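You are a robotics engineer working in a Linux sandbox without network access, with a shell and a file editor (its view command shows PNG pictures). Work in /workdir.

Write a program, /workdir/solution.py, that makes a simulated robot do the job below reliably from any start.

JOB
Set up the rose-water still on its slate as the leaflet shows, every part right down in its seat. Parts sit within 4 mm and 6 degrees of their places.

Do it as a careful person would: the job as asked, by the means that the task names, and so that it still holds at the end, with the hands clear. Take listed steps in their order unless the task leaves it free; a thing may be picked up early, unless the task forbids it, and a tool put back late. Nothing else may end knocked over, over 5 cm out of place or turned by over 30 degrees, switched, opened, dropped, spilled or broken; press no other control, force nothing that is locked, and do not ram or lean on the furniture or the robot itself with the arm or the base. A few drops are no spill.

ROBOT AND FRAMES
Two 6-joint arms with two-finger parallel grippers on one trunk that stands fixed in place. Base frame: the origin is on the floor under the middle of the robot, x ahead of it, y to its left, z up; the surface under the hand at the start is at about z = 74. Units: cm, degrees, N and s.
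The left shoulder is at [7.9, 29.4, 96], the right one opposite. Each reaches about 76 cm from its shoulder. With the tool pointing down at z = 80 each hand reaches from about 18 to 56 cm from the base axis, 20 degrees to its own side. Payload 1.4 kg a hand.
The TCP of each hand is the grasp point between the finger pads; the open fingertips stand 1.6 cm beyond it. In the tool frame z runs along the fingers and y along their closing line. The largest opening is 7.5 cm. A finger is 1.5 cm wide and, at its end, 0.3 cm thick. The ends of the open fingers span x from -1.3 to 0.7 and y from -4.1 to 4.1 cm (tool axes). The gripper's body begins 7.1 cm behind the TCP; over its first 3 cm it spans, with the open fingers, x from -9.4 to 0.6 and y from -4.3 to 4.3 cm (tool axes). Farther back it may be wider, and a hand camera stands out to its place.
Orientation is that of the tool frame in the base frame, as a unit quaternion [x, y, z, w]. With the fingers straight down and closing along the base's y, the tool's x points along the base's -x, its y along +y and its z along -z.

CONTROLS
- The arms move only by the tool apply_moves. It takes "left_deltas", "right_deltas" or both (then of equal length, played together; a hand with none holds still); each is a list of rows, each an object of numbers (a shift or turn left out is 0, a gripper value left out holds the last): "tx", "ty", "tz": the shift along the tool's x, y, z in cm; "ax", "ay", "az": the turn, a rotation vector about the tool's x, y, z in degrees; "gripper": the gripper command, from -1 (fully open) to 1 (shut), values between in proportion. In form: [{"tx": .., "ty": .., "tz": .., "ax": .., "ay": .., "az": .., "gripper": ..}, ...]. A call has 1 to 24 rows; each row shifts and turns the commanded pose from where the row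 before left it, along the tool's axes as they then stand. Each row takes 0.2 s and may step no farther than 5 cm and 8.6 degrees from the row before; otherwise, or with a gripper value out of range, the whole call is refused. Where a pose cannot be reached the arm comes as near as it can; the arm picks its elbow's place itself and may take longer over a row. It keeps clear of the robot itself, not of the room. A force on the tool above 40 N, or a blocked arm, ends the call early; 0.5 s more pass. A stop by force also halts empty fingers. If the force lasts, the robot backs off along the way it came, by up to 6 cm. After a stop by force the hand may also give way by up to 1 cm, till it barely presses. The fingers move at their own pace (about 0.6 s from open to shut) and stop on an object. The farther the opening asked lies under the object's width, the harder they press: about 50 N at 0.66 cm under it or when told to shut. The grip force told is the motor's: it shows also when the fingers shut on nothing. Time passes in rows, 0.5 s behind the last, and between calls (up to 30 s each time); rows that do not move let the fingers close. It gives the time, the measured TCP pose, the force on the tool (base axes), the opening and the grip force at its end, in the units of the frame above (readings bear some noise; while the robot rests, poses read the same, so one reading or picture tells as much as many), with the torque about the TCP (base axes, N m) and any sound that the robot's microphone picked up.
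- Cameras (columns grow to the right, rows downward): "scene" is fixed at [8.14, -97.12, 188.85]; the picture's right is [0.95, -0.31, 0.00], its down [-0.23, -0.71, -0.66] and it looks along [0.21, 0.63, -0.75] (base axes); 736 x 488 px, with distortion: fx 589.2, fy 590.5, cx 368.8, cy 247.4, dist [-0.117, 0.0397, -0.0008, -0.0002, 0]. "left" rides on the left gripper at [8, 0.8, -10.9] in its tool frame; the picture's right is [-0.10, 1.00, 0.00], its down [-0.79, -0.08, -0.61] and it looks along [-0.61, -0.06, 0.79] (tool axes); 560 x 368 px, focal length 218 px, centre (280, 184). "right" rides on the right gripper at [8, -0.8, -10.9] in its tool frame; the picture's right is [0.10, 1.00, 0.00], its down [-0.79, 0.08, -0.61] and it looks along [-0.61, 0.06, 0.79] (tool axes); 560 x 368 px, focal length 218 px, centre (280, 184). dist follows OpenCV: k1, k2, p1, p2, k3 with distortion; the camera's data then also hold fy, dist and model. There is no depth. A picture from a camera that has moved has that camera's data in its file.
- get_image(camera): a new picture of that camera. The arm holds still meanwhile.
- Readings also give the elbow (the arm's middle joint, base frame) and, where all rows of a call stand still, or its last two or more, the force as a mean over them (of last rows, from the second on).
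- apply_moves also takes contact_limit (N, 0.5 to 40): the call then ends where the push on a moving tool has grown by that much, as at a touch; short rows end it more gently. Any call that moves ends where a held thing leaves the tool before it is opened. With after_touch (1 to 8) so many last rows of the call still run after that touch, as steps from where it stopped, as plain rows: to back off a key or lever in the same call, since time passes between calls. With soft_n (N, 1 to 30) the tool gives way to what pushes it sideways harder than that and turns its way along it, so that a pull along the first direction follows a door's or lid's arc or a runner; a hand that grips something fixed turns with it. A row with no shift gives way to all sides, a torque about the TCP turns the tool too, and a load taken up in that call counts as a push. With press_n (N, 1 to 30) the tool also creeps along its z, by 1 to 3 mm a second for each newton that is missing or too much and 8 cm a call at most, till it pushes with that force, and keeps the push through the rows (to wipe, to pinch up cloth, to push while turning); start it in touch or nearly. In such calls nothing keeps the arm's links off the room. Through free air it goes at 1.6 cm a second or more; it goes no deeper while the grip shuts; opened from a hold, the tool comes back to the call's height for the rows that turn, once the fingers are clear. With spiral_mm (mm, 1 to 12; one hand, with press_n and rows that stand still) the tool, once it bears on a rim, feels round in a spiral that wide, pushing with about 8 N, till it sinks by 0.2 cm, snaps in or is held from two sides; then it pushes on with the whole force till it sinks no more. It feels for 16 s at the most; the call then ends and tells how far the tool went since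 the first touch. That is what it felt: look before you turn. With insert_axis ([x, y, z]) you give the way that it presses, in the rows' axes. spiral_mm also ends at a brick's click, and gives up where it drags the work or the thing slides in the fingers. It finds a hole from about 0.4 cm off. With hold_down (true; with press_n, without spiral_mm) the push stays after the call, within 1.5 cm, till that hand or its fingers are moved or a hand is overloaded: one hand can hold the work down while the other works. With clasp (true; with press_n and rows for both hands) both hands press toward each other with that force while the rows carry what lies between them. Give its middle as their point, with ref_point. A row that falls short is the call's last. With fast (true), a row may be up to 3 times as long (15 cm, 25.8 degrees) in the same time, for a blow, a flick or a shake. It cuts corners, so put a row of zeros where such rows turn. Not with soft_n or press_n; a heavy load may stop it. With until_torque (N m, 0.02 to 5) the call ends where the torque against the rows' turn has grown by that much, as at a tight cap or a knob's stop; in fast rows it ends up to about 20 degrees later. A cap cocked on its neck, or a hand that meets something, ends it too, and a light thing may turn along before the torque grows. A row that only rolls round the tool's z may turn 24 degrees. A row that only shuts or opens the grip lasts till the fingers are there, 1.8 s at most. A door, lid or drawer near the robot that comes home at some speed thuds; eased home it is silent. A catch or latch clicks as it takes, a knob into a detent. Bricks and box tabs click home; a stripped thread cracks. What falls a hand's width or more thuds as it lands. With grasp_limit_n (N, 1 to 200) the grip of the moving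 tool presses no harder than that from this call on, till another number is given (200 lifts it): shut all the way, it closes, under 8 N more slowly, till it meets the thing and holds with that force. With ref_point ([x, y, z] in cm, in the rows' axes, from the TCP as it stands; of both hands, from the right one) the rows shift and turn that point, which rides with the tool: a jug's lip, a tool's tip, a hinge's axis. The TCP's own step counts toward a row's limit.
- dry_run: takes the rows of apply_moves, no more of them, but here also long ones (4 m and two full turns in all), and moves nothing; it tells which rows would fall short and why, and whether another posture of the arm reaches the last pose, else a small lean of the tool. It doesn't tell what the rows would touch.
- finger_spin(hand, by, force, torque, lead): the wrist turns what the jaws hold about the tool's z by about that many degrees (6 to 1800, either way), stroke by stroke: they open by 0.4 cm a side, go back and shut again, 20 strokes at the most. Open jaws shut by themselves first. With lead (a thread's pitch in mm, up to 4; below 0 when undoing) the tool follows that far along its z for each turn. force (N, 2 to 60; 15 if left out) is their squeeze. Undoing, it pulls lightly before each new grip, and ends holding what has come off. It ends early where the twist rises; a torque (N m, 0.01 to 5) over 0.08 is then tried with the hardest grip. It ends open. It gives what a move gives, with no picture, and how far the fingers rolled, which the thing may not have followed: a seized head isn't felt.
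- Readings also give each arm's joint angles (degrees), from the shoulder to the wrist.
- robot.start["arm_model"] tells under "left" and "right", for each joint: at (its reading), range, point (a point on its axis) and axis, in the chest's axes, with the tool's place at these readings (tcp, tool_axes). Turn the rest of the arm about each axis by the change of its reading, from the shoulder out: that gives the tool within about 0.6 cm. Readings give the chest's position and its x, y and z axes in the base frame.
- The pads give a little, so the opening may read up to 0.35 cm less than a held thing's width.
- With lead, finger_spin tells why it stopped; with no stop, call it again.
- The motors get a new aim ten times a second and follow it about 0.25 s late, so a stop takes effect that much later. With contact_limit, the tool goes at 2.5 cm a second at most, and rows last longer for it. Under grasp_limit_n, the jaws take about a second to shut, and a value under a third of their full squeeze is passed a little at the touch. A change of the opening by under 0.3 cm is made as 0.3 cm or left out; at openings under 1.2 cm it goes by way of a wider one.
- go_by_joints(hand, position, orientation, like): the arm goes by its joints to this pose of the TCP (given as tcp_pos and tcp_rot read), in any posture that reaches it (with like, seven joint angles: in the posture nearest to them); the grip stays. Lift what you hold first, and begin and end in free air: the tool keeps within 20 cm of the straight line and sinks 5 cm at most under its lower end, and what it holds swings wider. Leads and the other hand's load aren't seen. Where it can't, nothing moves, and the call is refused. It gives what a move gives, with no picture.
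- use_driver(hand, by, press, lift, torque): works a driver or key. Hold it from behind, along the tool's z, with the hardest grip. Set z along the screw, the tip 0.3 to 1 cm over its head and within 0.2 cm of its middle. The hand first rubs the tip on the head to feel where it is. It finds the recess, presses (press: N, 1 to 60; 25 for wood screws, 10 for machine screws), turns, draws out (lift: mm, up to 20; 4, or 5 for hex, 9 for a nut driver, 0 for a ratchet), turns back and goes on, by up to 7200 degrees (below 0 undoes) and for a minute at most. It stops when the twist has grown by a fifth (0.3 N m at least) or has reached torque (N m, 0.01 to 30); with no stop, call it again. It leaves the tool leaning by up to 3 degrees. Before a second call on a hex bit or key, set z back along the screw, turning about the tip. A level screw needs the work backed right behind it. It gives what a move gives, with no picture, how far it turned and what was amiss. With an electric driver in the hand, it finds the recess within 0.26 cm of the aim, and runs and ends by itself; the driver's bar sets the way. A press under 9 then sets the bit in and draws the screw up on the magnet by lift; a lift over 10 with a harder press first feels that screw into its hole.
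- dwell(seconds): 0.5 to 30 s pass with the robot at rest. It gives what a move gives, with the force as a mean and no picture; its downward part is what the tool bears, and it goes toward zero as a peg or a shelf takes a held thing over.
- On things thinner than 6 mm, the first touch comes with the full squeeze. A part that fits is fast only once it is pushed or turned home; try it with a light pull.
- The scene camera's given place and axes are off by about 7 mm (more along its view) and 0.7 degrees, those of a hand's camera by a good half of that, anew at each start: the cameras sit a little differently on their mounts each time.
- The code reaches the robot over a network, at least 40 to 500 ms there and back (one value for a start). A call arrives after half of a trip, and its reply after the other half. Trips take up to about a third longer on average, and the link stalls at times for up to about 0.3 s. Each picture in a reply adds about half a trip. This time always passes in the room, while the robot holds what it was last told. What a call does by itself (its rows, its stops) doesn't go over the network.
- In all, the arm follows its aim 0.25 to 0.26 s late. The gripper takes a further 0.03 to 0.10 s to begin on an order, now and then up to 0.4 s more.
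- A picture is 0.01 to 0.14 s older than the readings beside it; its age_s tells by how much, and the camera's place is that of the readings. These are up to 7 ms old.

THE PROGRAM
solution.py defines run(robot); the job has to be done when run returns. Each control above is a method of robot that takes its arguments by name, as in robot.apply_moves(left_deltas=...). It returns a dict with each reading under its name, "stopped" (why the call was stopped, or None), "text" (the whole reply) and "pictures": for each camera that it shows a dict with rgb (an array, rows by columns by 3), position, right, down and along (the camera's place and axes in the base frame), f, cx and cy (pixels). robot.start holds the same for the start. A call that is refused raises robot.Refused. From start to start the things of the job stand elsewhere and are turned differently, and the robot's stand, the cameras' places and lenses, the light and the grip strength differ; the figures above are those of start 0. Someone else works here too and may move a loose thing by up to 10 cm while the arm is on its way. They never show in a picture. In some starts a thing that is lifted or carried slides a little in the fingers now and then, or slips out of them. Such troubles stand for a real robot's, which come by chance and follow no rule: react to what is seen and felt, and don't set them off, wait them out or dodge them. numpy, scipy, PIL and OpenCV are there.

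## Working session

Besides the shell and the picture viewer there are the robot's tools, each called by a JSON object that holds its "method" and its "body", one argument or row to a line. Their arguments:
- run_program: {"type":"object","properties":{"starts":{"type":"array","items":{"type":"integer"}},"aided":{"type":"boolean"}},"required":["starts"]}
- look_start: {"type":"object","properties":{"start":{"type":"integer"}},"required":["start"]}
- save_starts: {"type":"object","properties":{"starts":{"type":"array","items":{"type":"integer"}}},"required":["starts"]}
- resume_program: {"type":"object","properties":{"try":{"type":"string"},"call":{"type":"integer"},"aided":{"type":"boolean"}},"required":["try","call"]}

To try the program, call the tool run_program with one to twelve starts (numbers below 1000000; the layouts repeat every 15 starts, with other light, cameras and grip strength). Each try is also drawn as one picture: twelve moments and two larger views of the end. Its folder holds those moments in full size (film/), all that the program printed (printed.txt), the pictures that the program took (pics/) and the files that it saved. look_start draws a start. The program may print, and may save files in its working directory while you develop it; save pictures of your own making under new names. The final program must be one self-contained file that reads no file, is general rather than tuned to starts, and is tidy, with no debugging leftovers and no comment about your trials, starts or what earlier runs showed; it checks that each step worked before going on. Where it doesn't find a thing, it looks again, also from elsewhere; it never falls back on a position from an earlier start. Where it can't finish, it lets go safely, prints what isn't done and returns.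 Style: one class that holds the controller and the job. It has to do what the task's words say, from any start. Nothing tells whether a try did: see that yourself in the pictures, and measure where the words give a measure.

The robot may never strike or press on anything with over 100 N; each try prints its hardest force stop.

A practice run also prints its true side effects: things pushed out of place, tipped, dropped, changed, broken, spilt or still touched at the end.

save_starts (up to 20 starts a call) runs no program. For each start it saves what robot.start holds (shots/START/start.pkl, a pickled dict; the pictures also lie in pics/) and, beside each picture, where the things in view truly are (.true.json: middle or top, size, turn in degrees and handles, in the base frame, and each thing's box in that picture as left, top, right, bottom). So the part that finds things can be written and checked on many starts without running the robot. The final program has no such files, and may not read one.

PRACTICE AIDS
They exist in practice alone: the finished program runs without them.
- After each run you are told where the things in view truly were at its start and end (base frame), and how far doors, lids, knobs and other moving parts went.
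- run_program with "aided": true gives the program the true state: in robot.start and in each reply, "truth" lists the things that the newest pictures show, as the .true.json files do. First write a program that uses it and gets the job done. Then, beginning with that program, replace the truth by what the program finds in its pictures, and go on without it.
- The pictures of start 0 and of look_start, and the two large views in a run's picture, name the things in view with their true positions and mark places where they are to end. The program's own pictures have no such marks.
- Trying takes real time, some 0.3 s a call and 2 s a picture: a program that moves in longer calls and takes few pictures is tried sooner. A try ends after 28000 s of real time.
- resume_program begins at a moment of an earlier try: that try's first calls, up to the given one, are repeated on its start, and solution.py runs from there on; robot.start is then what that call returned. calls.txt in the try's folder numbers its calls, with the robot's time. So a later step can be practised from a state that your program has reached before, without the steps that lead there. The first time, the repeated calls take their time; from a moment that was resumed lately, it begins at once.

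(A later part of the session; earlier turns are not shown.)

```bash
cd /workdir && cat src/i_plan.py src/j_move.py
```

```text
    # ----------------------------------------------------------------------------------------------- planning

    def balls(self, arm, q, width, held=None):
        """The balls of an arm in the base frame, for one posture or many; those of a held thing come last."""
        T, joints, _ = self.posture(arm, q)
        sets = [hand_balls(arm.side, width)]
        if held is not None:
            points = held.body.cloud[spread(held.body.cloud, 1.1)]
            sets.append(np.c_[carry(held.T, points), np.tile([0.15, 0.6], (len(points), 1))])
        sets = [np.concatenate([carry(T, b[:, :3]), np.broadcast_to(b[:, 3:], q.shape[:-1] + (len(b), 2))], -1)
                for b in sets]
        return np.concatenate([sets[0], link_balls(joints)] + sets[1:], -2)

    def world(self, *without):
        """The poses of the things that stand free, but for those named."""
        return {name: t.T for name, t in self.things.items() if t.T is not None and not t.holder and name not in without}

    def free_space(self, points, world, others=None, table=TABLE):
        """How far points are from the table, the robot's beam, the things of a world and some other balls."""
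        flat = points.reshape(-1, 3)
        d = np.minimum(np.where(flat[:, 0] > 25, flat[:, 2] - table, box_distance(flat, [25, -99, 0], [200, 99, table])),
                       box_distance(flat, [-30, -45, 0], [15, 45, 91]))
        low, high = flat.min(0), flat.max(0)
        for name, T in world.items():
            body = self.things[name].body
            if box_distance(carry(T, [body.centre])[0], low, high) < body.radius + 9:
                local = carry(inv(T), flat)
                bound = box_distance(local, body.low, body.high)
                near = bound < np.minimum(d, 8)
                bound[near] = body.distance(local[near])
                d = np.minimum(d, bound)
        if others is not None:
            near = box_distance(flat, others[:, :3].min(0), others[:, :3].max(0)) < 20
            d[near] = np.minimum(d[near], ball_distance(flat[near], others))
        return d.reshape(points.shape[:-1])

    def gaps(self, arm, q, width, world, held=None, others=None):
        """For postures q the gap round each ball of the arm, and the balls."""
        balls = self.balls(arm, q, width, held)
        gaps = self.free_space(balls[..., :3], world, None if others is None else others + ARMS_APART) - balls[..., 3]
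        for link in (ARM_BALLS - 3, ARM_BALLS - 2, ARM_BALLS - 1):
            own = norm(balls[..., :3] - balls[..., link, None, :3], axis=-1) - balls[..., 3] - 4
            own[..., HAND_BALLS:ARM_BALLS] = np.inf
            gaps = np.minimum(gaps, own)
        return gaps, balls

    def headroom(self):
        """The height up to which a missing thing may reach."""
        return TABLE + max([min(2 * thing.body.radius + 1, 12) for thing in self.missing()], default=0)

    def other_balls(self, arm):
        other = self.other(arm)
        balls = self.balls(other, other.q, other.width, other.held)
        return balls[np.r_[0:FINGER_BALLS:5, FINGER_BALLS:ARM_BALLS, ARM_BALLS:len(balls):4]]

    def tightness(self, arm, T, width, world):
        """The cost of putting the hand at the poses T with these openings; at most its fingers may brush something."""
        q = self.joints_for(arm, T)
        cost = np.where(np.isfinite(strain(q)), 0.0, np.inf)
        for w in np.unique(width):
            some = np.isfinite(cost) & (width == w)
            if some.any():
                gaps, balls = self.gaps(arm, q[some], w, world)
                worst = (gaps / balls[..., 4]).min(-1)
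                fits = (gaps > np.where(np.arange(ARM_BALLS) < FINGER_BALLS, -0.2, 0.2 * balls[..., 4])).all(-1)
                toll = 5 * np.maximum(1 - worst, 0) ** 2 + np.maximum(1 - worst / 3, 0) + 15 * (worst < 0.2)
                cost[some] = np.where(fits, toll, np.inf)
        return cost

    def reach_costs(self, arm, grips, T, rise, wanted=True):
        """The cost of each grip on a part at T for the arm's joints alone, there and so much higher."""
        hands = T @ grips.T
        cost = np.full(hands.shape[:2], np.inf)
        up, half = hands[..., 2, :], opening(grips.gap) / 2
        lowest = np.min([up @ [x, 0, z, 1] - abs(up[..., 1]) * y - room for x, y, z, room in (
            (8.6, 0, -11.7, 1.6), (0, 4, -8.5, 1.6), (0.6, half, 1.55, 0), (0, half, 1.55, 0), (0.7, half + 2.5, -6, 0))], 0)
        some = wanted & np.isfinite(grips.cost) & (up[..., 2] < 0.3) & (lowest > TABLE)
        some &= (hands[..., :2, 2] * (hands[..., :2, 3] - arm.root[:2])).sum(-1) > -28
        cost[some] = sum(strain(self.joints_for(arm, pose(h * Z) @ hands[some])) for h in (0, rise)) / 2
        return cost + ((angle(hands[..., :3, 2], -Z) - 38) / 45) ** 2 + grips.cost / 2

    def grip_costs(self, arm, grips, T, rise, world, wanted=True):
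        """The full cost of each grip on a part at T, and the way by which the open hand comes and goes."""
        name, cost = grips.name, self.reach_costs(arm, grips, T, rise, wanted)
        ways = np.zeros(cost.shape + (3,))
        width = np.broadcast_to(opening(grips.gap), cost.shape)
        hands, without, within = T @ grips.T, {k: v for k, v in world.items() if k != name}, {**world, name: T}
        shut = np.broadcast_to(grips.gap, cost.shape)
        for lift, gap, things, share in ((0, width, within, 1), (0, shut, without, 0.5),
                                         (rise / 2, shut, without, 0.3), (rise, shut, without, 0.3)):
            some = np.isfinite(cost)
            cost[some] += share * self.tightness(arm, pose(lift * Z) @ hands[some], gap[some], things)
        some = np.isfinite(cost)
        options = np.array([unit(up * Z - back * hands[some][:, :3, 2]) for up, back in ((0, 1), (1, 1.001), (1, 0))])
        tight = np.array([np.max([self.tightness(arm, pose(far * way) @ hands[some], width[some], within) * share
                                  for far, share in ((1, 1), (2.5, 1), (APPROACH, 2))], axis=0) for way in options])
        cost[some] += tight.min(0) / 2
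        ways[some] = options[tight.argmin(0), np.arange(some.sum())]
        return cost, ways

    def fold(self, name, cost):
        """The least of the costs of grips that are alike by the part's symmetry."""
        return cost.reshape(STEPS[name].turns or SPINS, -1, cost.shape[1]).min(0)

    def transfer(self, name, source, target, world):
        """The best way to carry a part in one grip between two places, each a pose and the rise needed there."""
        best, grips, copies = None, self.things[name].grips, STEPS[name].turns or SPINS
        for arm in self.arms:
            usable = np.isfinite(sum(self.fold(name, self.reach_costs(arm, grips, *end)) for end in (source, target)))
            ends = []
            for end in (source, target):
                ends.append(self.grip_costs(arm, grips, *end, world, np.tile(usable, (copies, 1))))
                usable = usable & np.isfinite(self.fold(name, ends[-1][0]))
            total = sum(self.fold(name, cost) for cost, _ in ends)
            if total.min() < (best.cost if best else np.inf):
                first, kind = np.unravel_index(total.argmin(), total.shape)
                cost, ways = ends[0]
                take = min(range(first, SPINS, len(total)), key=lambda i: cost[i, kind])
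                best = Record(arm=arm, cost=total.min(), grip=grips.T[take, kind], gap=grips.gap[kind],
                              rough=grips.rough[kind], way=ways[take, kind], rise=source[1], target=target, staged=False)
        return best

    def delivery(self, thing, T, rise):
        """How a thing, as it sits in the hand, is best turned at the pose T, and the open hand's way out; or None."""
        spins = ALL_ROUND[::SPINS // (STEPS[thing.name].turns or SPINS)]
        grips = Record(name=thing.name, T=spins @ inv(thing.T), gap=np.array([thing.gap]), cost=0)
        cost, ways = self.grip_costs(thing.holder, grips, T, rise, self.world())
        return Record(spin=spins[cost.argmin(), 0], exit=ways[cost.argmin(), 0]) if np.isfinite(cost.min()) else None

    def seat_pose(self, name, ideal=False):
        """Where a part is to end: in line with the slate, on its base as that stands, will stand or ideally would."""
        def under(base):
            return self.things[base].T if base == SLATE or base in self.seated and not ideal else self.seat_pose(base, ideal)

        R = self.things[SLATE].T[:3, :3]
        if name == PIPE:
            a, b = carry(under(HELMET), [6.8 * Z])[0], carry(under(COIL), [11.8 * Z])[0]
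            x = unit(b - a + 5 * R[:, 2])
            y = unit(np.cross(R[:, 2], x))
            return pose((a + b) / 2 - 3.7 * R[:, 2], np.c_[x, y, np.cross(x, y)])
        base, seat, mouth = under(STEPS[name].base), STEPS[name].seat, STEPS[name].mouths[-1]
        return pose(carry(base, [seat[:3, 3] + mouth * Z])[0] - mouth * R[:, 2], R)

    def world_before(self, name):
        """The poses of the free things as they will be when it is a part's turn."""
        earlier = list(STEPS)[:list(STEPS).index(name)]
        return {**self.world(), **{part: self.seat_pose(part) for part in earlier if part not in self.seated}}

    def spots(self, thing, leaning, *worlds):
        """Poses for leaving a part at roomy places on the table, each with a cost; it may be left leaning, to fall."""
        cells = CELLS[(self.inland > thing.body.radius + 4) & (CELLS[:, 0] < 64) & (CELLS[:, :2] % 2 == 0).all(1)]
        room = np.min([self.free_space(cells + h * Z, {k: T for k, T in world.items() if k != thing.name}, table=0)
                       for h in (1, 6, 11) for world in worlds], axis=0) - thing.body.radius
        costs = np.maximum(6 - room, 0) / 2 + norm(cells - self.place(thing)[:3, 3], axis=1) / 60
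        order = [i for i in np.argsort(costs) if room[i] > 1.5]
        order = [order[k] for k in sorted(spread(cells[order], 8))[:24]]
        return [Record(T=pose(cells[i]) @ spin(23 * k + a) @ s.T, cost=2.5 + costs[i] + s.cost, rest=s.rest, steady=s.steady)
                for s in stances(thing.name, thing.body) if s.steady or leaning for k, i in enumerate(order)
                for a in range(0, 360, 60 if s.T[2, 2] < 0.99 or STEPS[thing.name].turns else 360)]

    def staging(self, thing, now, later, leaning=False):
        """The best first move of a part, in the world now, on a way by up to three spots to its seat later."""
        def costs(T, rise, *worlds):
            each = [sum(self.grip_costs(arm, thing.grips, T, rise, world)[0] for world in worlds) / len(worlds)
                    if worlds else self.reach_costs(arm, thing.grips, T, rise) + 1 for arm in self.arms]
            row = np.ravel([self.fold(thing.name, cost) for cost in each])
            return np.flatnonzero(np.isfinite(row)), row[np.isfinite(row)], len(row)

        def joined(holding):
            """For each spot the least sum of a grip's cost there and its given cost."""
            return np.array([(holding[grips] + cost).min(initial=np.inf) for grips, cost, _ in rows])

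        def merged(rows, extras):
            """For each grip the least of its costs in some rows, each with an extra."""
            holding = np.full(rows[0][2], np.inf)
            for (grips, cost, _), extra in zip(rows, extras):
                holding[grips] = np.minimum(holding[grips], cost + extra)
            return holding

        source, spots = (thing.T, self.rise(thing)), self.spots(thing, leaning, now, later)
        first = merged([costs(*source, now)], [0])
        last = merged([costs(self.seat_pose(thing.name), STEPS[thing.name].clear, later)], [0])
        if not spots or np.isinf(first.min() + last.min()):
            return None
        rows, checked = [costs(spot.T, LIFT) for spot in spots], set()
        tolls, steady, rest = map(np.array, zip(*[(spot.cost, spot.steady, spot.rest) for spot in spots]))
        while len(checked) < 60:
            holding = last
            for _ in range(3):
                onward = np.where(steady, joined(holding), np.inf)
                fallen = [onward[rest == k].min(initial=np.inf) + 4 for k in range(rest.max() + 1)]
                onward = np.where(steady, onward, np.take(fallen, rest)) + tolls
                holding = np.minimum(last, merged(rows, onward))
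            totals = joined(first) + onward
            if len(checked) > 12 and min(totals[list(checked)]) < totals.min() + 3:
                totals[[i not in checked for i in range(len(spots))]] = np.inf
            best = totals.argmin()
            if np.isinf(totals[best]):
                return None
            if best in checked:
                plan = self.transfer(thing.name, source, (spots[best].T, LIFT), now)
                plan.total, plan.staged = totals[best], True
                return plan
            rows[best] = costs(spots[best].T, LIFT, *([now] if later is now else [now, later]))
            checked.add(best)
        return None

    def rise(self, thing):
        """How far a part has to be lifted straight up from where it is."""
        off = (thing.T - self.seat_pose(thing.name))[:3, 3]
        return max(LIFT, STEPS[thing.name].clear - off[2]) if norm(off[:2]) < 3 else LIFT

    def route(self, arm, goal):
        """Postures, one for each row, that take the arm to the goal clear of everything; None if there are none."""
        world, others = self.world(), self.other_balls(arm)
        nodes = [arm.q, goal]
        for T in self.posture(arm, np.array(nodes))[0]:
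            inward = unit((arm.root - T[:3, 3]) * [1, 1, 0])
            shifts = grid([0, 4, 9, 16, 26], [0, 7, 15, 25])[1:] @ [Z, inward]
            nodes += list(self.joints_for(arm, pose(np.vstack([shifts, -7 * T[:3, 2], -14 * T[:3, 2]])) @ T))
            nodes += list(self.joints_for(arm, np.array([
                pose(arm.root + turn(Z, a) @ [r, 0, z], tool_turn(a, angle(T[:3, 2], -Z)))
                for a in (-35, 0, 35) for r, z in ((27, 2), (36, 16))])))
        nodes = np.array([q for i, q in enumerate(nodes) if i < 2 or np.isfinite(strain(q))])
        gaps, balls = self.gaps(arm, nodes, arm.width, world, arm.held, others)
        room = gaps.min(1)
        keep = (room > 1) | (np.arange(len(nodes)) < 2)
        nodes, marks = nodes[keep], balls[keep][:, [0, HAND_BALLS - 3, HAND_BALLS], :3]
        lengths = norm(marks[:, None] - marks, axis=-1).max(-1) + 0.1 * abs(nodes[:, None] - nodes).max(-1)
        costs, tried = lengths * 1.4 + 3, {}
        for attempt in range(150):
            if attempt == 45:
                costs = np.array([[c if (i, j) in tried else 4 * c for j, c in enumerate(row)] for i, row in enumerate(costs)])
            before = dijkstra(np.where(np.isfinite(costs), costs, 0), indices=0, return_predecessors=True)[1]
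            chain = [1]
            while chain[0] > 0:
                chain.insert(0, before[chain[0]])
            if chain[0] < 0:
                return None
            legs = list(zip(chain, chain[1:]))
            if all(leg in tried for leg in legs):
                return self.pace(arm, *map(np.concatenate, zip(*[tried[leg] for leg in legs])))
            for i, j in set(legs) - set(tried):
                t = np.linspace(0, 1, int(lengths[i, j] / 1.2) + 3)
                path = nodes[i] + t[:, None] * (nodes[j] - nodes[i])
                gaps, balls = self.gaps(arm, path, arm.width, world, arm.held, others)
                gap, least = gaps.min(1), np.ones(len(t))
                for end, away in ((0, t), (1, 1 - t)):
                    if end in (i, j):
                        least = np.minimum(least, room[end] - 0.15 + 0.06 * away * lengths[i, j])
                low = (balls[..., 2] - balls[..., 3]).min(1)
                toll = 1 + 12 * np.maximum(1 - gap / 4, 0) ** 2 + 0.6 * (low < TABLE + 14) + 8 * (low < self.headroom())
                costs[i, j] = lengths[i, j] * toll.mean() + 3 if (gap >= least).all() else np.inf
                tried[i, j] = path, gap
        return None

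    def pace(self, arm, path, gap):
        """Spaces postures along a path for rows: slow where room is short and toward both ends."""
        T = forward(arm, path)[0]
        shift = norm(np.diff(T[:, :3, 3], axis=0), axis=1)
        swing = np.degrees(Rotation.from_matrix((inv(T[:-1]) @ T[1:])[:, :3, :3]).magnitude())
        run = np.cumsum(np.maximum(shift, swing * 0.55))
        speed = np.clip(np.minimum(0.8 * gap[1:], 0.9 + 0.35 * np.minimum(run, run[-1] - run)), 0.8, 3.2)
        rows = np.r_[0, np.cumsum(np.diff(run, prepend=0) / speed + 1e-6)]
        at = np.linspace(0, rows[-1], int(rows[-1]) + 2)[1:]
        return np.array([np.interp(at, rows, q) for q in path.T]).T

    def viewpoints(self, arm, target, elevations, distances, others, across=None):
        """Postures from which the camera has a free look at a point, best first; best across the given direction."""
        world = self.world()
        heading, elevation, far, aside = grid(np.arange(-120, 121, 12), elevations, distances, [-25, 0, 25]).T
        R = tool_turn(heading + aside, 90 - elevation - 15)
        rays = tool_turn(heading, 90 - elevation)[..., 2]
        eyes = target - far[:, None] * rays
        q = self.joints_for(arm, pose(eyes - R @ arm.mount[:3, 3], R))
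        cost = strain(q) + far / 12 + abs(aside) / 100 + abs(elevation - elevations[0]) / 40
        if across is not None:
            cost += 3 * (unit(rays[:, :2]) @ unit(across[:2])) ** 2
        some = np.argsort(cost)[:min(np.isfinite(cost).sum(), 260)]
        q, cost = q[some], cost[some]
        if not len(q):
            return q
        gaps, balls = self.gaps(arm, q, 0.5, world, others=others)
        room = np.where(balls[..., 2] > self.headroom(), gaps, 0).min(1)
        line = target + np.linspace(0.14, 1, 14)[:, None] * (eyes[some, None] - target)
        beside = {name: T for name, T in world.items() if norm(T[:2, 3] - target[:2]) > 2}
        sight = self.free_space(line, beside, others).min(1)
        cost += np.where(room > 2.5, np.maximum(5 - room, 0) / 2, np.inf) + 1.2 * np.maximum(2 - sight, 0)
        return q[np.argsort(cost)[:np.isfinite(cost).sum()]]

    # ------------------------------------------------------------------------------------------------- moving

    def send(self, arm, rows, **options):
        """Plays rows; after a stop the arm's aim is set anew to where it rests."""
        try:
            reply = self.read(self.robot.apply_moves(**{arm.name + '_deltas': rows}, **options))
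            stopped = reply['stopped'] or 'out of reach' in reply['text'] and 'it fell short'
        except self.robot.Refused as refusal:
            stopped = refusal
        if stopped:
            self.read(self.robot.dwell(seconds=1))
            arm.aim = arm.q - arm.lag[:, 0] - self.droop(arm, arm.q)
            arm.lag_doubt[:, 0, 0] += 1
            T = forward(arm, arm.aim)[0]
            with suppress(self.robot.Refused):
                self.read(self.robot.go_by_joints(
                    hand=arm.name, position=T[:3, 3].tolist(), like=np.insert(arm.aim, 2, 0).tolist(),
                    orientation=Rotation.from_matrix(T[:3, :3]).as_quat().tolist()))
            raise Setback(f'the {arm.name} arm was stopped: {stopped}')

    def drive(self, arm, aims):
        """Leads the arm's aim through postures, one for each row."""
        chain = [arm.aim]
        for aim in np.clip(aims, LOWEST - 2.5, HIGHEST + 2.5):
            size = untwist(inv(forward(arm, chain[-1])[0]) @ forward(arm, aim)[0])
            count = int(max(norm(size[:3]) / 4.2, np.degrees(norm(size[3:])) / 7.2)) + 1
            chain += list(np.linspace(chain[-1], aim, count + 1)[1:])
        T = forward(arm, np.array(chain))[0]
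        steps = [untwist(move) for move in inv(T[:-1]) @ T[1:]]
        rows = [dict(zip(('tx', 'ty', 'tz', 'ax', 'ay', 'az'), np.r_[s[:3], np.degrees(s[3:])].tolist())) for s in steps]
        for first in range(0, len(rows), 24):
            self.send(arm, rows[first:first + 24])
        arm.aim = chain[-1]

    @staticmethod
    def droop(arm, q, push=0):
        """How far the weight of what the hand holds bends each joint, where its seat bears so many newtons."""
        if not arm.held:
            return 0
        T, points, axes = forward(arm, q)
        levers = carry(T @ arm.held.T, [arm.held.body.centre]) - points
        return (axes * np.cross(levers, 0.01 * (push - WEIGHTS.get(arm.held.name, 0.3)) * Z)).sum(1) / STIFFNESS

    def follow(self, arm, path, push=None):
        """Takes the arm through postures, each joint aimed ahead by its sag and drag, which free moves teach.

        A move that may meet something has a downward push in newtons for each posture.
        """
        aims, slid, start = [], np.zeros(6), arm.q
        lag = np.clip(start - arm.aim - self.droop(arm, start), arm.lag @ [1, -1.5], arm.lag @ [1, 1.5])
        for move, q, load in zip(np.diff(np.vstack([start, path]), axis=0), path, push or [0] * len(path)):
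            slid = np.where(slid * move < 0, move, slid + move)
            lag = lag + (arm.lag[:, 0] - np.sign(move) * arm.lag[:, 1] - lag) * np.minimum(abs(move) / 0.1, 1)
            aims.append(q - lag - self.droop(arm, q, load))
        self.drive(arm, aims)
        self.jolt(arm, push is not None)
        arm.lag_doubt[:, 0, 0] += 0.002 + (0.012 * abs(path[-1] - start).max()) ** 2
        arm.lag_doubt[:, 1, 1] += 0.0003
        for j in np.flatnonzero((push is None) & (abs(slid) > 0.5)):
            slope, doubt = np.array([1, -np.sign(slid[j])]), arm.lag_doubt[j]
            gain = doubt @ slope / (slope @ doubt @ slope + 0.02)
            miss = arm.q[j] - path[-1][j] + lag[j] - slope @ arm.lag[j]
            arm.lag[j] = np.clip(arm.lag[j] + gain * miss, [-5, 0.05], [5, 1.6])
            doubt -= np.outer(gain, slope @ doubt)

    def postures(self, arm, poses):
        path = self.joints_for(arm, np.array(poses))
        if not (abs(path - (LOWEST + HIGHEST) / 2) < (HIGHEST - LOWEST) / 2 + 3).all():
            raise Setback(f'the {arm.name} hand can\'t reach there')
        return path

    def glide(self, arm, T, speed=0.7, push=None):
        """Takes the hand straight to the pose T, by so many cm a row; there it may push down with some newtons."""
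        start = self.hand(arm)
        move = untwist(inv(start) @ T)
        count = int(max(norm(move[:3]), 14 * norm(move[3:])) / speed) + 2
        shares = list(1 - (1 - np.arange(1, count + 1) / count) ** 1.3) + [1, 1] * bool(push)
        path = self.postures(arm, [start @ twist(move * share) for share in shares])
        self.follow(arm, path, push and [0] * count + [push / 2, push])

    def travel(self, arm, goal):
        path = self.route(arm, goal)
        if path is None:
            raise Setback(f'no clear way for the {arm.name} arm')
        self.follow(arm, path)

    def open_to(self, arm, width):
        if abs(arm.width - width) > 0.3:
            self.send(arm, [{'gripper': float(1 - width / 3.75)}])

    def around_root(self, arm, heading, far, height, pitch, aim=None):
        """The posture with the hand so far out toward a heading, which counts outward from straight ahead."""
        p = arm.root + turn(Z, arm.side * heading) @ [far, 0, height - arm.root[2]]
        return self.joints_for(arm, pose(p, tool_turn(arm.side * (heading if aim is None else aim), pitch)))

    def park(self, arm):
        goal = self.around_root(arm, 25, 26, 101, 15)
        if abs(arm.q - goal).max() > 5:
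            self.travel(arm, goal)
```

```bash
cd /workdir && cat src/k_job.py src/z_run.py && cat devjob.py && cat t35.py t34.py t38.py
```

```text
    # ------------------------------------------------------------------------------------------------ handling

    def pick(self, thing, plan):
        arm = plan.arm
        self.park(self.other(arm))
        self.open_to(arm, opening(plan.gap))
        self.travel(arm, self.joints_for(arm, pose(APPROACH * plan.way) @ thing.T @ plan.grip))
        self.slacken(thing, 1)
        start = self.hand(arm)
        try:
            for far in (2, 0, 0, 0):
                self.confirm(thing, arm)
                for stray in self.strays():
                    raise Setback(f'the {stray.name} isn\'t where it was')
                if norm((self.hand(arm) - thing.T @ plan.grip)[:3, 3]) < 0.25:
                    break
                self.glide(arm, pose(far * plan.way) @ thing.T @ plan.grip, 0.6)
            self.send(arm, [{'gripper': 1.0}], grasp_limit_n=SQUEEZE.get(thing.name, 45))
            if abs(arm.width + 0.1 - plan.gap) > 0.5 + 0.9 * plan.rough:
                thing.misses = 2
                raise Setback(f'the fingers missed the {thing.name}')
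        except Setback:
            self.withdraw(arm, plan.gap, start)
            raise
        self.hand_over(thing, arm)
        thing.gap = min(plan.gap, arm.width + 0.4)
        self.glide(arm, pose(plan.rise * Z) @ self.hand(arm), 0.8)
        self.check_hold(thing)

    def withdraw(self, arm, gap, T):
        """Takes the strain off the joints, opens the fingers and draws the hand back to the pose T."""
        self.drive(arm, [arm.q - np.clip(arm.q - arm.aim, arm.lag @ [1, -0.5], arm.lag @ [1, 0.5])])
        self.open_to(arm, opening(gap))
        self.glide(arm, T, 0.7)

    def release(self, thing, way):
        arm = thing.holder
        self.hand_over(thing, None)
        self.withdraw(arm, thing.gap, pose(APPROACH * way) @ self.hand(arm))

    def check_hold(self, thing):
        """Measures anew how a thing sits in the fingers."""
        if thing.holder.width < thing.gap - 0.8:
            raise Setback(f'the {thing.name} has slipped out')
        self.slacken(thing, 1)
        self.confirm(thing, thing.holder)

    def watch(self, helper, target, hands):
        """Puts the free hand's camera where it sees a place from across the view of the hand that works there."""
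        arm = self.other(helper)
        others = np.vstack([self.other_balls(helper), *self.balls(arm, self.postures(arm, hands), 7, arm.held)[:, ::2]])
        across = target - (hands[0] @ arm.mount)[:3, 3]
        self.open_to(helper, 0.4)
        for q in self.viewpoints(helper, target, [32, 22, 45, 58], [21, 26, 32, 40, 50], others, across)[:6]:
            path = self.route(helper, q)
            if path is not None:
                return self.follow(helper, path)

    def offset(self, thing):
        return (self.place(thing) - self.seat_pose(thing.name))[:3, 3]

    def insert(self, thing):
        """Takes a held part over its seat, feels it into each mouth, lets it down and lets go."""
        arm, step = thing.holder, STEPS[thing.name]
        helper, way = self.other(arm), self.delivery(thing, self.seat_pose(thing.name), step.clear)
        if not way:
            raise Setback(f'the {thing.name} can\'t be seated as it is held')

        def hand(height):
            return pose(height * Z) @ self.seat_pose(thing.name) @ way.spin @ inv(thing.T)

        def behold():
            self.slacken(thing, 0.25)
            for name in [step.base] + [COIL] * (thing.name == PIPE):
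                self.loosen(self.things[name], sigmas([0.03, 0.03, 0.003], 0.1) * (name != SLATE))
            self.confirm(thing, arm, helper)
            return self.offset(thing)

        self.travel(arm, self.joints_for(arm, hand(step.clear)))
        self.check_hold(thing)
        self.watch(helper, self.seat_pose(thing.name)[:3, 3] + step.mouths[0] * Z, [hand(0), hand(step.mouths[0] + 1.7)])
        self.confirm(thing, helper)
        for mouth in step.mouths:
            for _ in range(4):
                self.glide(arm, hand(mouth + 1.7), 0.5)
                self.glide(arm, hand(mouth + 0.8), 0.3)
                behold()
                self.glide(arm, hand(mouth + 0.3), 0.2)
                low = hand(mouth - 0.25)
                self.glide(arm, low, 0.15, PUSH)
                for radius in RUBS:
                    if self.offset(thing)[2] > mouth - 0.35:
                        circle = pose(radius * ring(10)[np.arange(11) % 10]) @ low
                        self.follow(arm, self.postures(arm, circle), [PUSH] * len(circle))
                if behold()[2] < mouth - 0.3:
                    break
            else:
                self.glide(arm, hand(step.clear), 0.5)
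                raise Setback(f'the {thing.name} won\'t go into its seat')
        centring = (self.seat_pose(thing.name, ideal=True) - self.seat_pose(thing.name))[:3, 3] * [1, 1, 0]
        self.glide(arm, pose(centring.clip(-0.2, 0.2)) @ hand(-0.05), 0.2, PUSH)
        self.release(thing, way.exit)
        self.put(thing, self.seat_pose(thing.name) @ way.spin, sigmas([0.15, 0.15, 0.3], 2.5))
        self.confirm(thing, arm, helper)

    def set_down(self, thing, T):
        """Lays a held part on the table at the pose T."""
        arm, way = thing.holder, self.delivery(thing, T, LIFT)
        if not way:
            raise Setback(f'the {thing.name} can\'t be laid down as it is held')
        self.park(self.other(arm))
        self.travel(arm, self.joints_for(arm, pose(LIFT * Z) @ T @ way.spin @ inv(thing.T)))
        if thing.misses < 2:
            self.check_hold(thing)
        for height, speed, push in ((1, 0.6, None), (-0.1, 0.25, PUSH)):
            self.glide(arm, pose(height * Z) @ T @ way.spin @ inv(thing.T), speed, push)
        self.release(thing, way.exit)
        self.put(thing, pose((T - thing.T)[2, 3] * Z) @ thing.T, self.standing(T, 0.4))
        self.confirm(thing, arm)

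    def put_aside(self, thing):
        """Lays a held part down wherever its grip allows."""
        for spot in sorted(self.spots(thing, True, self.world()), key=lambda spot: spot.cost + 3 * (not spot.steady)):
            if self.delivery(thing, spot.T, LIFT):
                return self.set_down(thing, spot.T)
        raise Setback(f'there is nowhere to lay the {thing.name} down')

    def recover(self, thing):
        """After a setback, finds out whether the hand still holds a part; if it can't tell how, it lays it down."""
        arm = thing.holder
        self.read(self.robot.dwell(seconds=0.5))
        try:
            self.check_hold(thing)
        except Setback:
            thing.misses = 2
            if arm.width > 0.35:
                return self.put_aside(thing)
            self.hand_over(thing, None)
            self.lose(thing)

    # ------------------------------------------------------------------------------------------------ the steps

    def sits(self, thing):
        """Whether a part is right down in its seat all round, and turned as it should be."""
        step, off = STEPS[thing.name], inv(self.seat_pose(thing.name)) @ thing.T
        risen = (carry(off, thing.body.cloud) - thing.body.cloud)[:, 2].max()
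        askew = abs(np.angle((off[0, 0] + 1j * off[1, 0]) ** step.turns, deg=True)) / max(step.turns, 1)
        return -0.6 < risen < 0.42 and norm(carry(off, [step.mouths[0] * Z])[0, :2]) < 0.6 and askew < 4.5

    def plan(self, thing, early):
        """A part's next move: to its seat if one grip will do, else to a spot for a new grip.

        Before its turn a part is moved only if the still, as it grows, would put it out of reach.
        """
        name, world = thing.name, self.world_before(thing.name)
        direct = self.transfer(name, (thing.T, self.rise(thing)), (self.seat_pose(name), STEPS[name].clear), world)
        if direct and direct.cost < 6:
            return None if early else direct
        staged = self.staging(thing, world, world)
        best = staged if not direct or staged and staged.total < direct.cost else direct
        if early:
            return None if best and best.cost < 6 else self.staging(thing, self.world(), world)
        return best or self.staging(thing, world, world, leaning=True)

    def move(self, thing, early=False):
        """Seats a part, or only brings it within reach for later; tries again after setbacks."""
        snags = blanks = 0
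        for _ in range(15):
            try:
                if thing.holder:
                    self.recover(thing)
                if not thing.holder:
                    self.find_lost()
                    if thing.T is None:
                        break
                    if not early and self.sits(thing):
                        return self.seated.append(thing.name)
                    plan, snags = self.plan(thing, early), 0
                    if not plan:
                        blanks += 1
                        if early or blanks > 2:
                            break
                        thing.misses = 2
                        raise Setback(f'no grip suits the {thing.name} as it seems to lie')
                    self.pick(thing, plan)
                if snags > 1:
                    self.put_aside(thing)
                elif plan.staged:
                    self.set_down(thing, plan.target[0])
                else:
                    self.insert(thing)
                if early:
                    return
            except Setback as setback:
                print(f'Setback: {setback}.')
                snags += 1
        if not early or thing.holder:
            raise Setback(f'the {thing.name} could not be {"found" if thing.T is None else "seated"}')

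    def stand_back(self):
        """Lays down what is still held and takes both hands away."""
        for arm in self.arms:
            try:
                if arm.held:
                    self.put_aside(arm.held)
                self.park(arm)
            except Setback as setback:
                print(f'Setback: {setback}.')

    def work(self):
        try:
            self.survey()
            for early in (True, False):
                for name in STEPS:
                    self.move(self.things[name], early)
        except Exception as trouble:
            print(f'Giving up: {trouble}.')
        self.stand_back()
        undone = [name for name in STEPS if name not in self.seated]
        print('Not seated: ' + ', '.join(undone) + '.' if undone else 'The still is set up.')


def run(robot):
    StillBuilder(robot).work()
"dev: verbose job wrapper"
from devrun import *
class D(Dev):
    cur=None; verbose=1
    def say(s,*a):
        print(*a,file=s.log,flush=True)
    def __init__(s,robot):
        s.log=open('log.txt','w'); super().__init__(robot)
    def off(s):
        th=s.cur
        if th is None or th.T is None: return ''
        T=s.place(th); G=s.seat_pose(th.name); d=T[:3,3]-G[:3,3]
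        return 'off %s tilt %.1f'%(d,angle(T[:3,2],Z)) if norm(d)<14 else ''
    def glide(s,arm,T,*a,**k):
        super().glide(arm,T,*a,**k); H=s.hand(arm)
        s.say('  glide err',H[:3,3]-T[:3,3],'%.1f'%np.degrees(norm(untwist(inv(T)@H)[3:])),s.off())
    def search(s,th,views,fallen=False):
        O=super().search(th,views,fallen)
        if fallen: s.say('SEARCH',[short(t.name) for t in th],*['%s%s t%d %.2f/%.2f'%(short(o.thing.name),o.place.round(1),angle(o.T[:3,2],Z),o.rank,o.rating) for o in O[:4]])
        return O
    def accept(s,o,least):
        was=o.thing.T; super().accept(o,least)
        if was is None and o.thing.T is not None and s.inland is not None and least!=.4: t=s.truth.get(o.thing.name,{}); s.say('FOUND',o.thing.name,o.place,'%d'%angle(o.T[:3,2],Z),'%.2f'%o.rating,'true',t.get('centre'),t.get('tilt'))
    def recover(s,th):
        s.say('RECOVER width',th.holder.width); super().recover(th)
    def put_aside(s,th):
        s.say('ASIDE',th.name,th.misses); super().put_aside(th)
    def move(s,th,early=False):
        try: super().move(th,early)
        except Exception:
            import traceback; s.say('GIVEUP',traceback.format_exc()); raise
    def lose(s,th):
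        s.say('LOSE',th.name,th.T[:3,3],s.truth.get(th.name,{}).get('centre')); super().lose(th)
    def survey(s):
        t=time.time(); super().survey(); save(s,'survey'); s.say('SURVEY %.0f'%(time.time()-t))
    def set_down(s,th,T):
        s.say('SET_DOWN',th.name,T[:3,3],T[:3,2]); super().set_down(th,T)
    def tell(s,n,arms,sups,t=None):
        e=''
        if t and t.name in s.truth and t.T is not None: e='true c%s foot %.1f tilt %s'%(s.truth[t.name]['centre'],s.truth[t.name]['foot_top_z'][0],s.truth[t.name]['tilt'])
        bad=[short(k)+':%.2f/%d'%(x.share,x.length) for sp in sups for k,x in sp.items() if k in s.things and x.share<.33 and x.length>20]
        s.say(' look',n,''.join(a.name[0] for a in arms),*['%.2f/%d'%(sp[t.name].share,sp[t.name].length) for sp in sups if t and t.name in sp],s.off(),e,*bad)
    def look(s,arm):
        v=super().look(arm); s.tell(v.n,[arm],[v.support]); return v
    def absorb(s,v,*a):
        s.lastsup=getattr(s,'lastsup',[])[-5:]+[super().absorb(v,*a).support]; return v
    def confirm(s,t,*arms):
        s.lastsup=[]
        try: b=super().confirm(t,*arms)
        except Setback: s.tell(s.nshot,arms,s.lastsup,t); raise
        s.tell('%d%s'%(s.nshot,'*'*(len(s.lastsup)//len(arms)-1)),arms,b.supports,t); return b
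    def follow(s,arm,path,push=None):
        super().follow(arm,path,push)
        if push and len(push)==11 and push[0]: s.say('  rub',s.off())
    def pick(s,th,p):
        s.cur=None; s.say('PICK',th.name,p.arm.name,'cost %.1f pitch %d staged %d t=%d'%(p.cost,angle((th.T@p.grip)[:3,2],-Z),p.staged,s.t)); super().pick(th,p); s.say(' width',p.arm.width,'gap',p.gap)
    def insert(s,th):
        s.cur=th; s.say('INSERT',th.name); super().insert(th); s.say('DONE',th.name,s.off())
def call_of(run,n):
    return [int(l.split()[0]) for l in open(f'/workdir/runs/{run}/calls.txt') if 'get_image' in l][n-1]
def resumed(robot,run,n,cls=D):
    "a builder as it stood right after look n of that run"
    J=offline(int(run.split('start')[1])%15,cls); J.log=open('log.txt','w'); os.makedirs('snap',exist_ok=True)
    v=J.load('/workdir/runs/'+run,n); J.absorb(v); J.robot=robot; J.nshot=n; return J
SEATS={BURNER:(7.5,1.8),BOTTLE:(-8.5,1.8),WICK:(7.5,4),CONE:(-8.5,6.6),STOVE:(7.5,1.8),TRIPOD:(-8.5,1.8),BOILER:(7.5,8.8),POT:(-8.5,13),SIEVE:(7.5,15.8),COIL:(-8.5,11.8),COLUMN:(7.5,16.8),HELMET:(7.5,21.8),PIPE:(-.5,22.4),DIAL:(7.5,31.0)}
def report(J):
    tr=J.robot.get_image(camera='scene').get('truth')
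    if tr is None: return
    for o in tr: J.truth[o['name']]=o
    S=J.truth[SLATE]; bad=[]; R=turn(Z,S['yaw']+90)
    for n,(y,z) in SEATS.items():
        o=J.truth.get(n)
        if not o: bad.append(short(n)+' unseen'); continue
        d=np.r_[o['centre'][:2],o['foot_top_z'][0]]-np.r_[S['centre'][:2],74]-R@[0,y,z]
        if norm(d[:2])>.33 or abs(d[2])>.21 or o['tilt']>3: bad.append('%s %s tilt %s'%(short(n),d.round(1),o['tilt']))
    print('CHECK',bad or 'all good','looks',J.nshot)
def hook(J):
    import still
    def p(*a):
        print(*a); J.say(a[0].replace('Setback:','SETBACK'))
    still.print=p; return J
def main(robot):
    J=hook(D(robot))
    try: J.work()
    finally: report(J)
class Dropper(D):
    "practice: lets go of some parts on the way"
    def arm_drops(s,share,only=None):
        r=np.random.default_rng(int(os.getcwd().split('start')[-1])); s.drops={}
        for n in STEPS:
            k,f=r.choice([1,2,2,2,3,4]),r.uniform(.25,1)
            if r.random()<share and (not only or short(n) in only): s.drops[n]=[k,f]
        return s
    def follow(s,arm,path,push=None):
        d=arm.held and s.drops.get(arm.held.name)
        if d:
            d[0]-=1
            if d[0]==0:
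                super().follow(arm,path[:max(1,int(len(path)*d[1]))]); s.say('DROP',arm.held.name,s.place(arm.held)[:3,3])
                s.send(arm,[{'gripper':float(1-opening(arm.held.gap,1.5)/3.75)}]); s.robot.dwell(seconds=1); s.send(arm,[{'gripper':1.0}]); raise Setback('practice drop')
        super().follow(arm,path,push)
def drops(robot,share,only=None):
    J=hook(Dropper(robot).arm_drops(share,only))
    try: J.work()
    finally: report(J)
"planner on fallen parts: seed count parts[:tilt]..."
from lay import *
cv2.setNumThreads(1)
seed,count=map(int,sys.argv[1:3]); W={s:layout(s) for s in (2,5,11)}; S={s:J.state() for s,J in W.items()}
def why(J,th):
    o=''
    for arm in J.arms:
        c=J.reach_costs(arm,th.grips,th.T,4); g=J.grip_costs(arm,th.grips,th.T,4,J.world())[0]; o+=' %s%d/%d'%(arm.name[0],np.isfinite(c).sum(),np.isfinite(g).sum())
    return o
for name in STEPS:
    for R in resting_poses(name,W[2].things[name].body):
        if R[2,2]>.99: continue
        tilt=int(round(angle(R[:3,2],Z)))
        if sys.argv[3:] and short(name) not in sys.argv[3:] and '%s:%d'%(short(name),tilt) not in sys.argv[3:]: continue
        out=[]; rng=np.random.default_rng(seed+tilt+len(name))
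        for k in range(count):
            s=rng.choice([2,5,11]); J=W[s]; J.restore(S[s]); th=J.things[name]; home=th.T[:3,3]; J.x[:60]=0
            for n in list(STEPS)[:list(STEPS).index(name)]: J.things[n].T=J.seat_pose(n); J.seated.append(n)
            if k%2: home=J.seat_pose(name)[:3,3]
            while 1:
                T=pose(np.r_[home[:2]+rng.normal(size=2)*(9 if k%2 else 5),TABLE])@spin(rng.uniform(0,360))@pose(-middle(th,R)*[1,1,0])@R
                if J.clearance(th,T,J.world(name),0)>.3 and 31<middle(th,T)[0]<76: break
            th.T=T; t=time.time(); o='%s'%middle(th,T)[:2].round().astype(int)+'h%d c%.1f'%(np.degrees(np.arctan2(T[1,2],T[0,2])),J.clearance(th,T,J.world(name),0))
            for st in range(6):
                p=J.plan(th,False)
                if not p: o+=' FAIL'+why(J,th); break
                o+=' %s%.0f'%(p.arm.name[0],p.cost)
                if not p.staged: break
                th.T=p.target[0]; o+='>%d'%angle(th.T[:3,2],Z); c=middle(th,th.T)
                if name==PIPE and abs(th.T[2,1])<.99:
                    R2=pose(R=turn(Z,np.degrees(np.arctan2(th.T[1,0],th.T[0,0])))@turn(X,90*np.sign(th.T[2,1]))); th.T=pose(np.r_[c[:2],74.8]-middle(th,R2)*[1,1,0])@R2; o+='f'
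                elif name!=PIPE:
                    ss=stances(name,th.body); s0=min(ss,key=lambda s:abs(s.T[2,2]-th.T[2,2]))
                    if not s0.steady:
                        s1=[s for s in ss if s.steady and s.rest==s0.rest][0]; th.T=th.T@inv(s0.T)@s1.T; o+='f%d'%angle(th.T[:3,2],Z)
            else: o+=' LOOP'
            out.append(o+' %.0fs'%(time.time()-t))
        print(short(name),tilt,' | '.join(out),flush=True)
"lost search replay: run:first:last:thing[:snap before loss]"
from devrun import *
cv2.setNumThreads(1)
J=offline(0); N={short(n):n for n in J.things}; ims=[]
for a in sys.argv[1:]:
    run,i,j,name,*b=a.split(':'); run='runs/'+run.replace('_','_start'); th=J.things[N[name]]; last=None
    if b: v=J.load(run,int(b[0])); last=J.place(th)
    J.load(run,int(j)); V=[J.load(run,n,False) for n in range(int(i),int(j)+1)]; th.T=None; [J.absorb(v) for v in V]; J.lost={th.name:last} if b else {}
    t=time.time(); O=J.search([th],V,True); tr=[o for v in V for o in v.truth or [] if o['name']==th.name]
    print(a,'%.0fs'%(time.time()-t),'true',tr and (tr[-1]['centre'],tr[-1]['tilt']),len(O))
    for o in O[:5]: print('   ',o.place,'tilt %d merit %.2f rating %.2f'%(angle(o.T[:3,2],Z),o.merit,o.rating))
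    if O:
        th.T=O[0].T; v=min(V,key=lambda v:norm(v.T[:3,3]-O[0].place))
        ims+=[vw.label(overlay(J,v,300,only=o,crop=(O[0].place,2.6*th.body.radius+2)),a) for o in ([],[th.name])]
vw.sheet(ims,4)
"crops round a point, nearest views first: run a b x y z span count"
from devrun import *
J=offline(0); run='runs/'+sys.argv[1].replace('_','_start'); a,b=map(int,sys.argv[2:4]); c=np.array(list(map(float,sys.argv[4:7]))); ims=[]
for n in range(a,b+1):
    v=J.load(run,n); J.stage(v)
    if in_frame(v,carry(inv(v.T),[c]))[0]: d=v.T[:3,3]-c; ims.append((norm(d),vw.label(overlay(J,v,240,only=[],crop=(c,float(sys.argv[7]))),'%d %s d%d e%d'%(n,v.arm.name[0],norm(d),90-angle(d,Z)))))
ims=[i for d,i in sorted(ims,key=lambda t:t[0])[:int(sys.argv[8])]]
vw.sheet(ims,min(6,len(ims)),sys.argv[9] if sys.argv[9:] else 'v/a.png')
```

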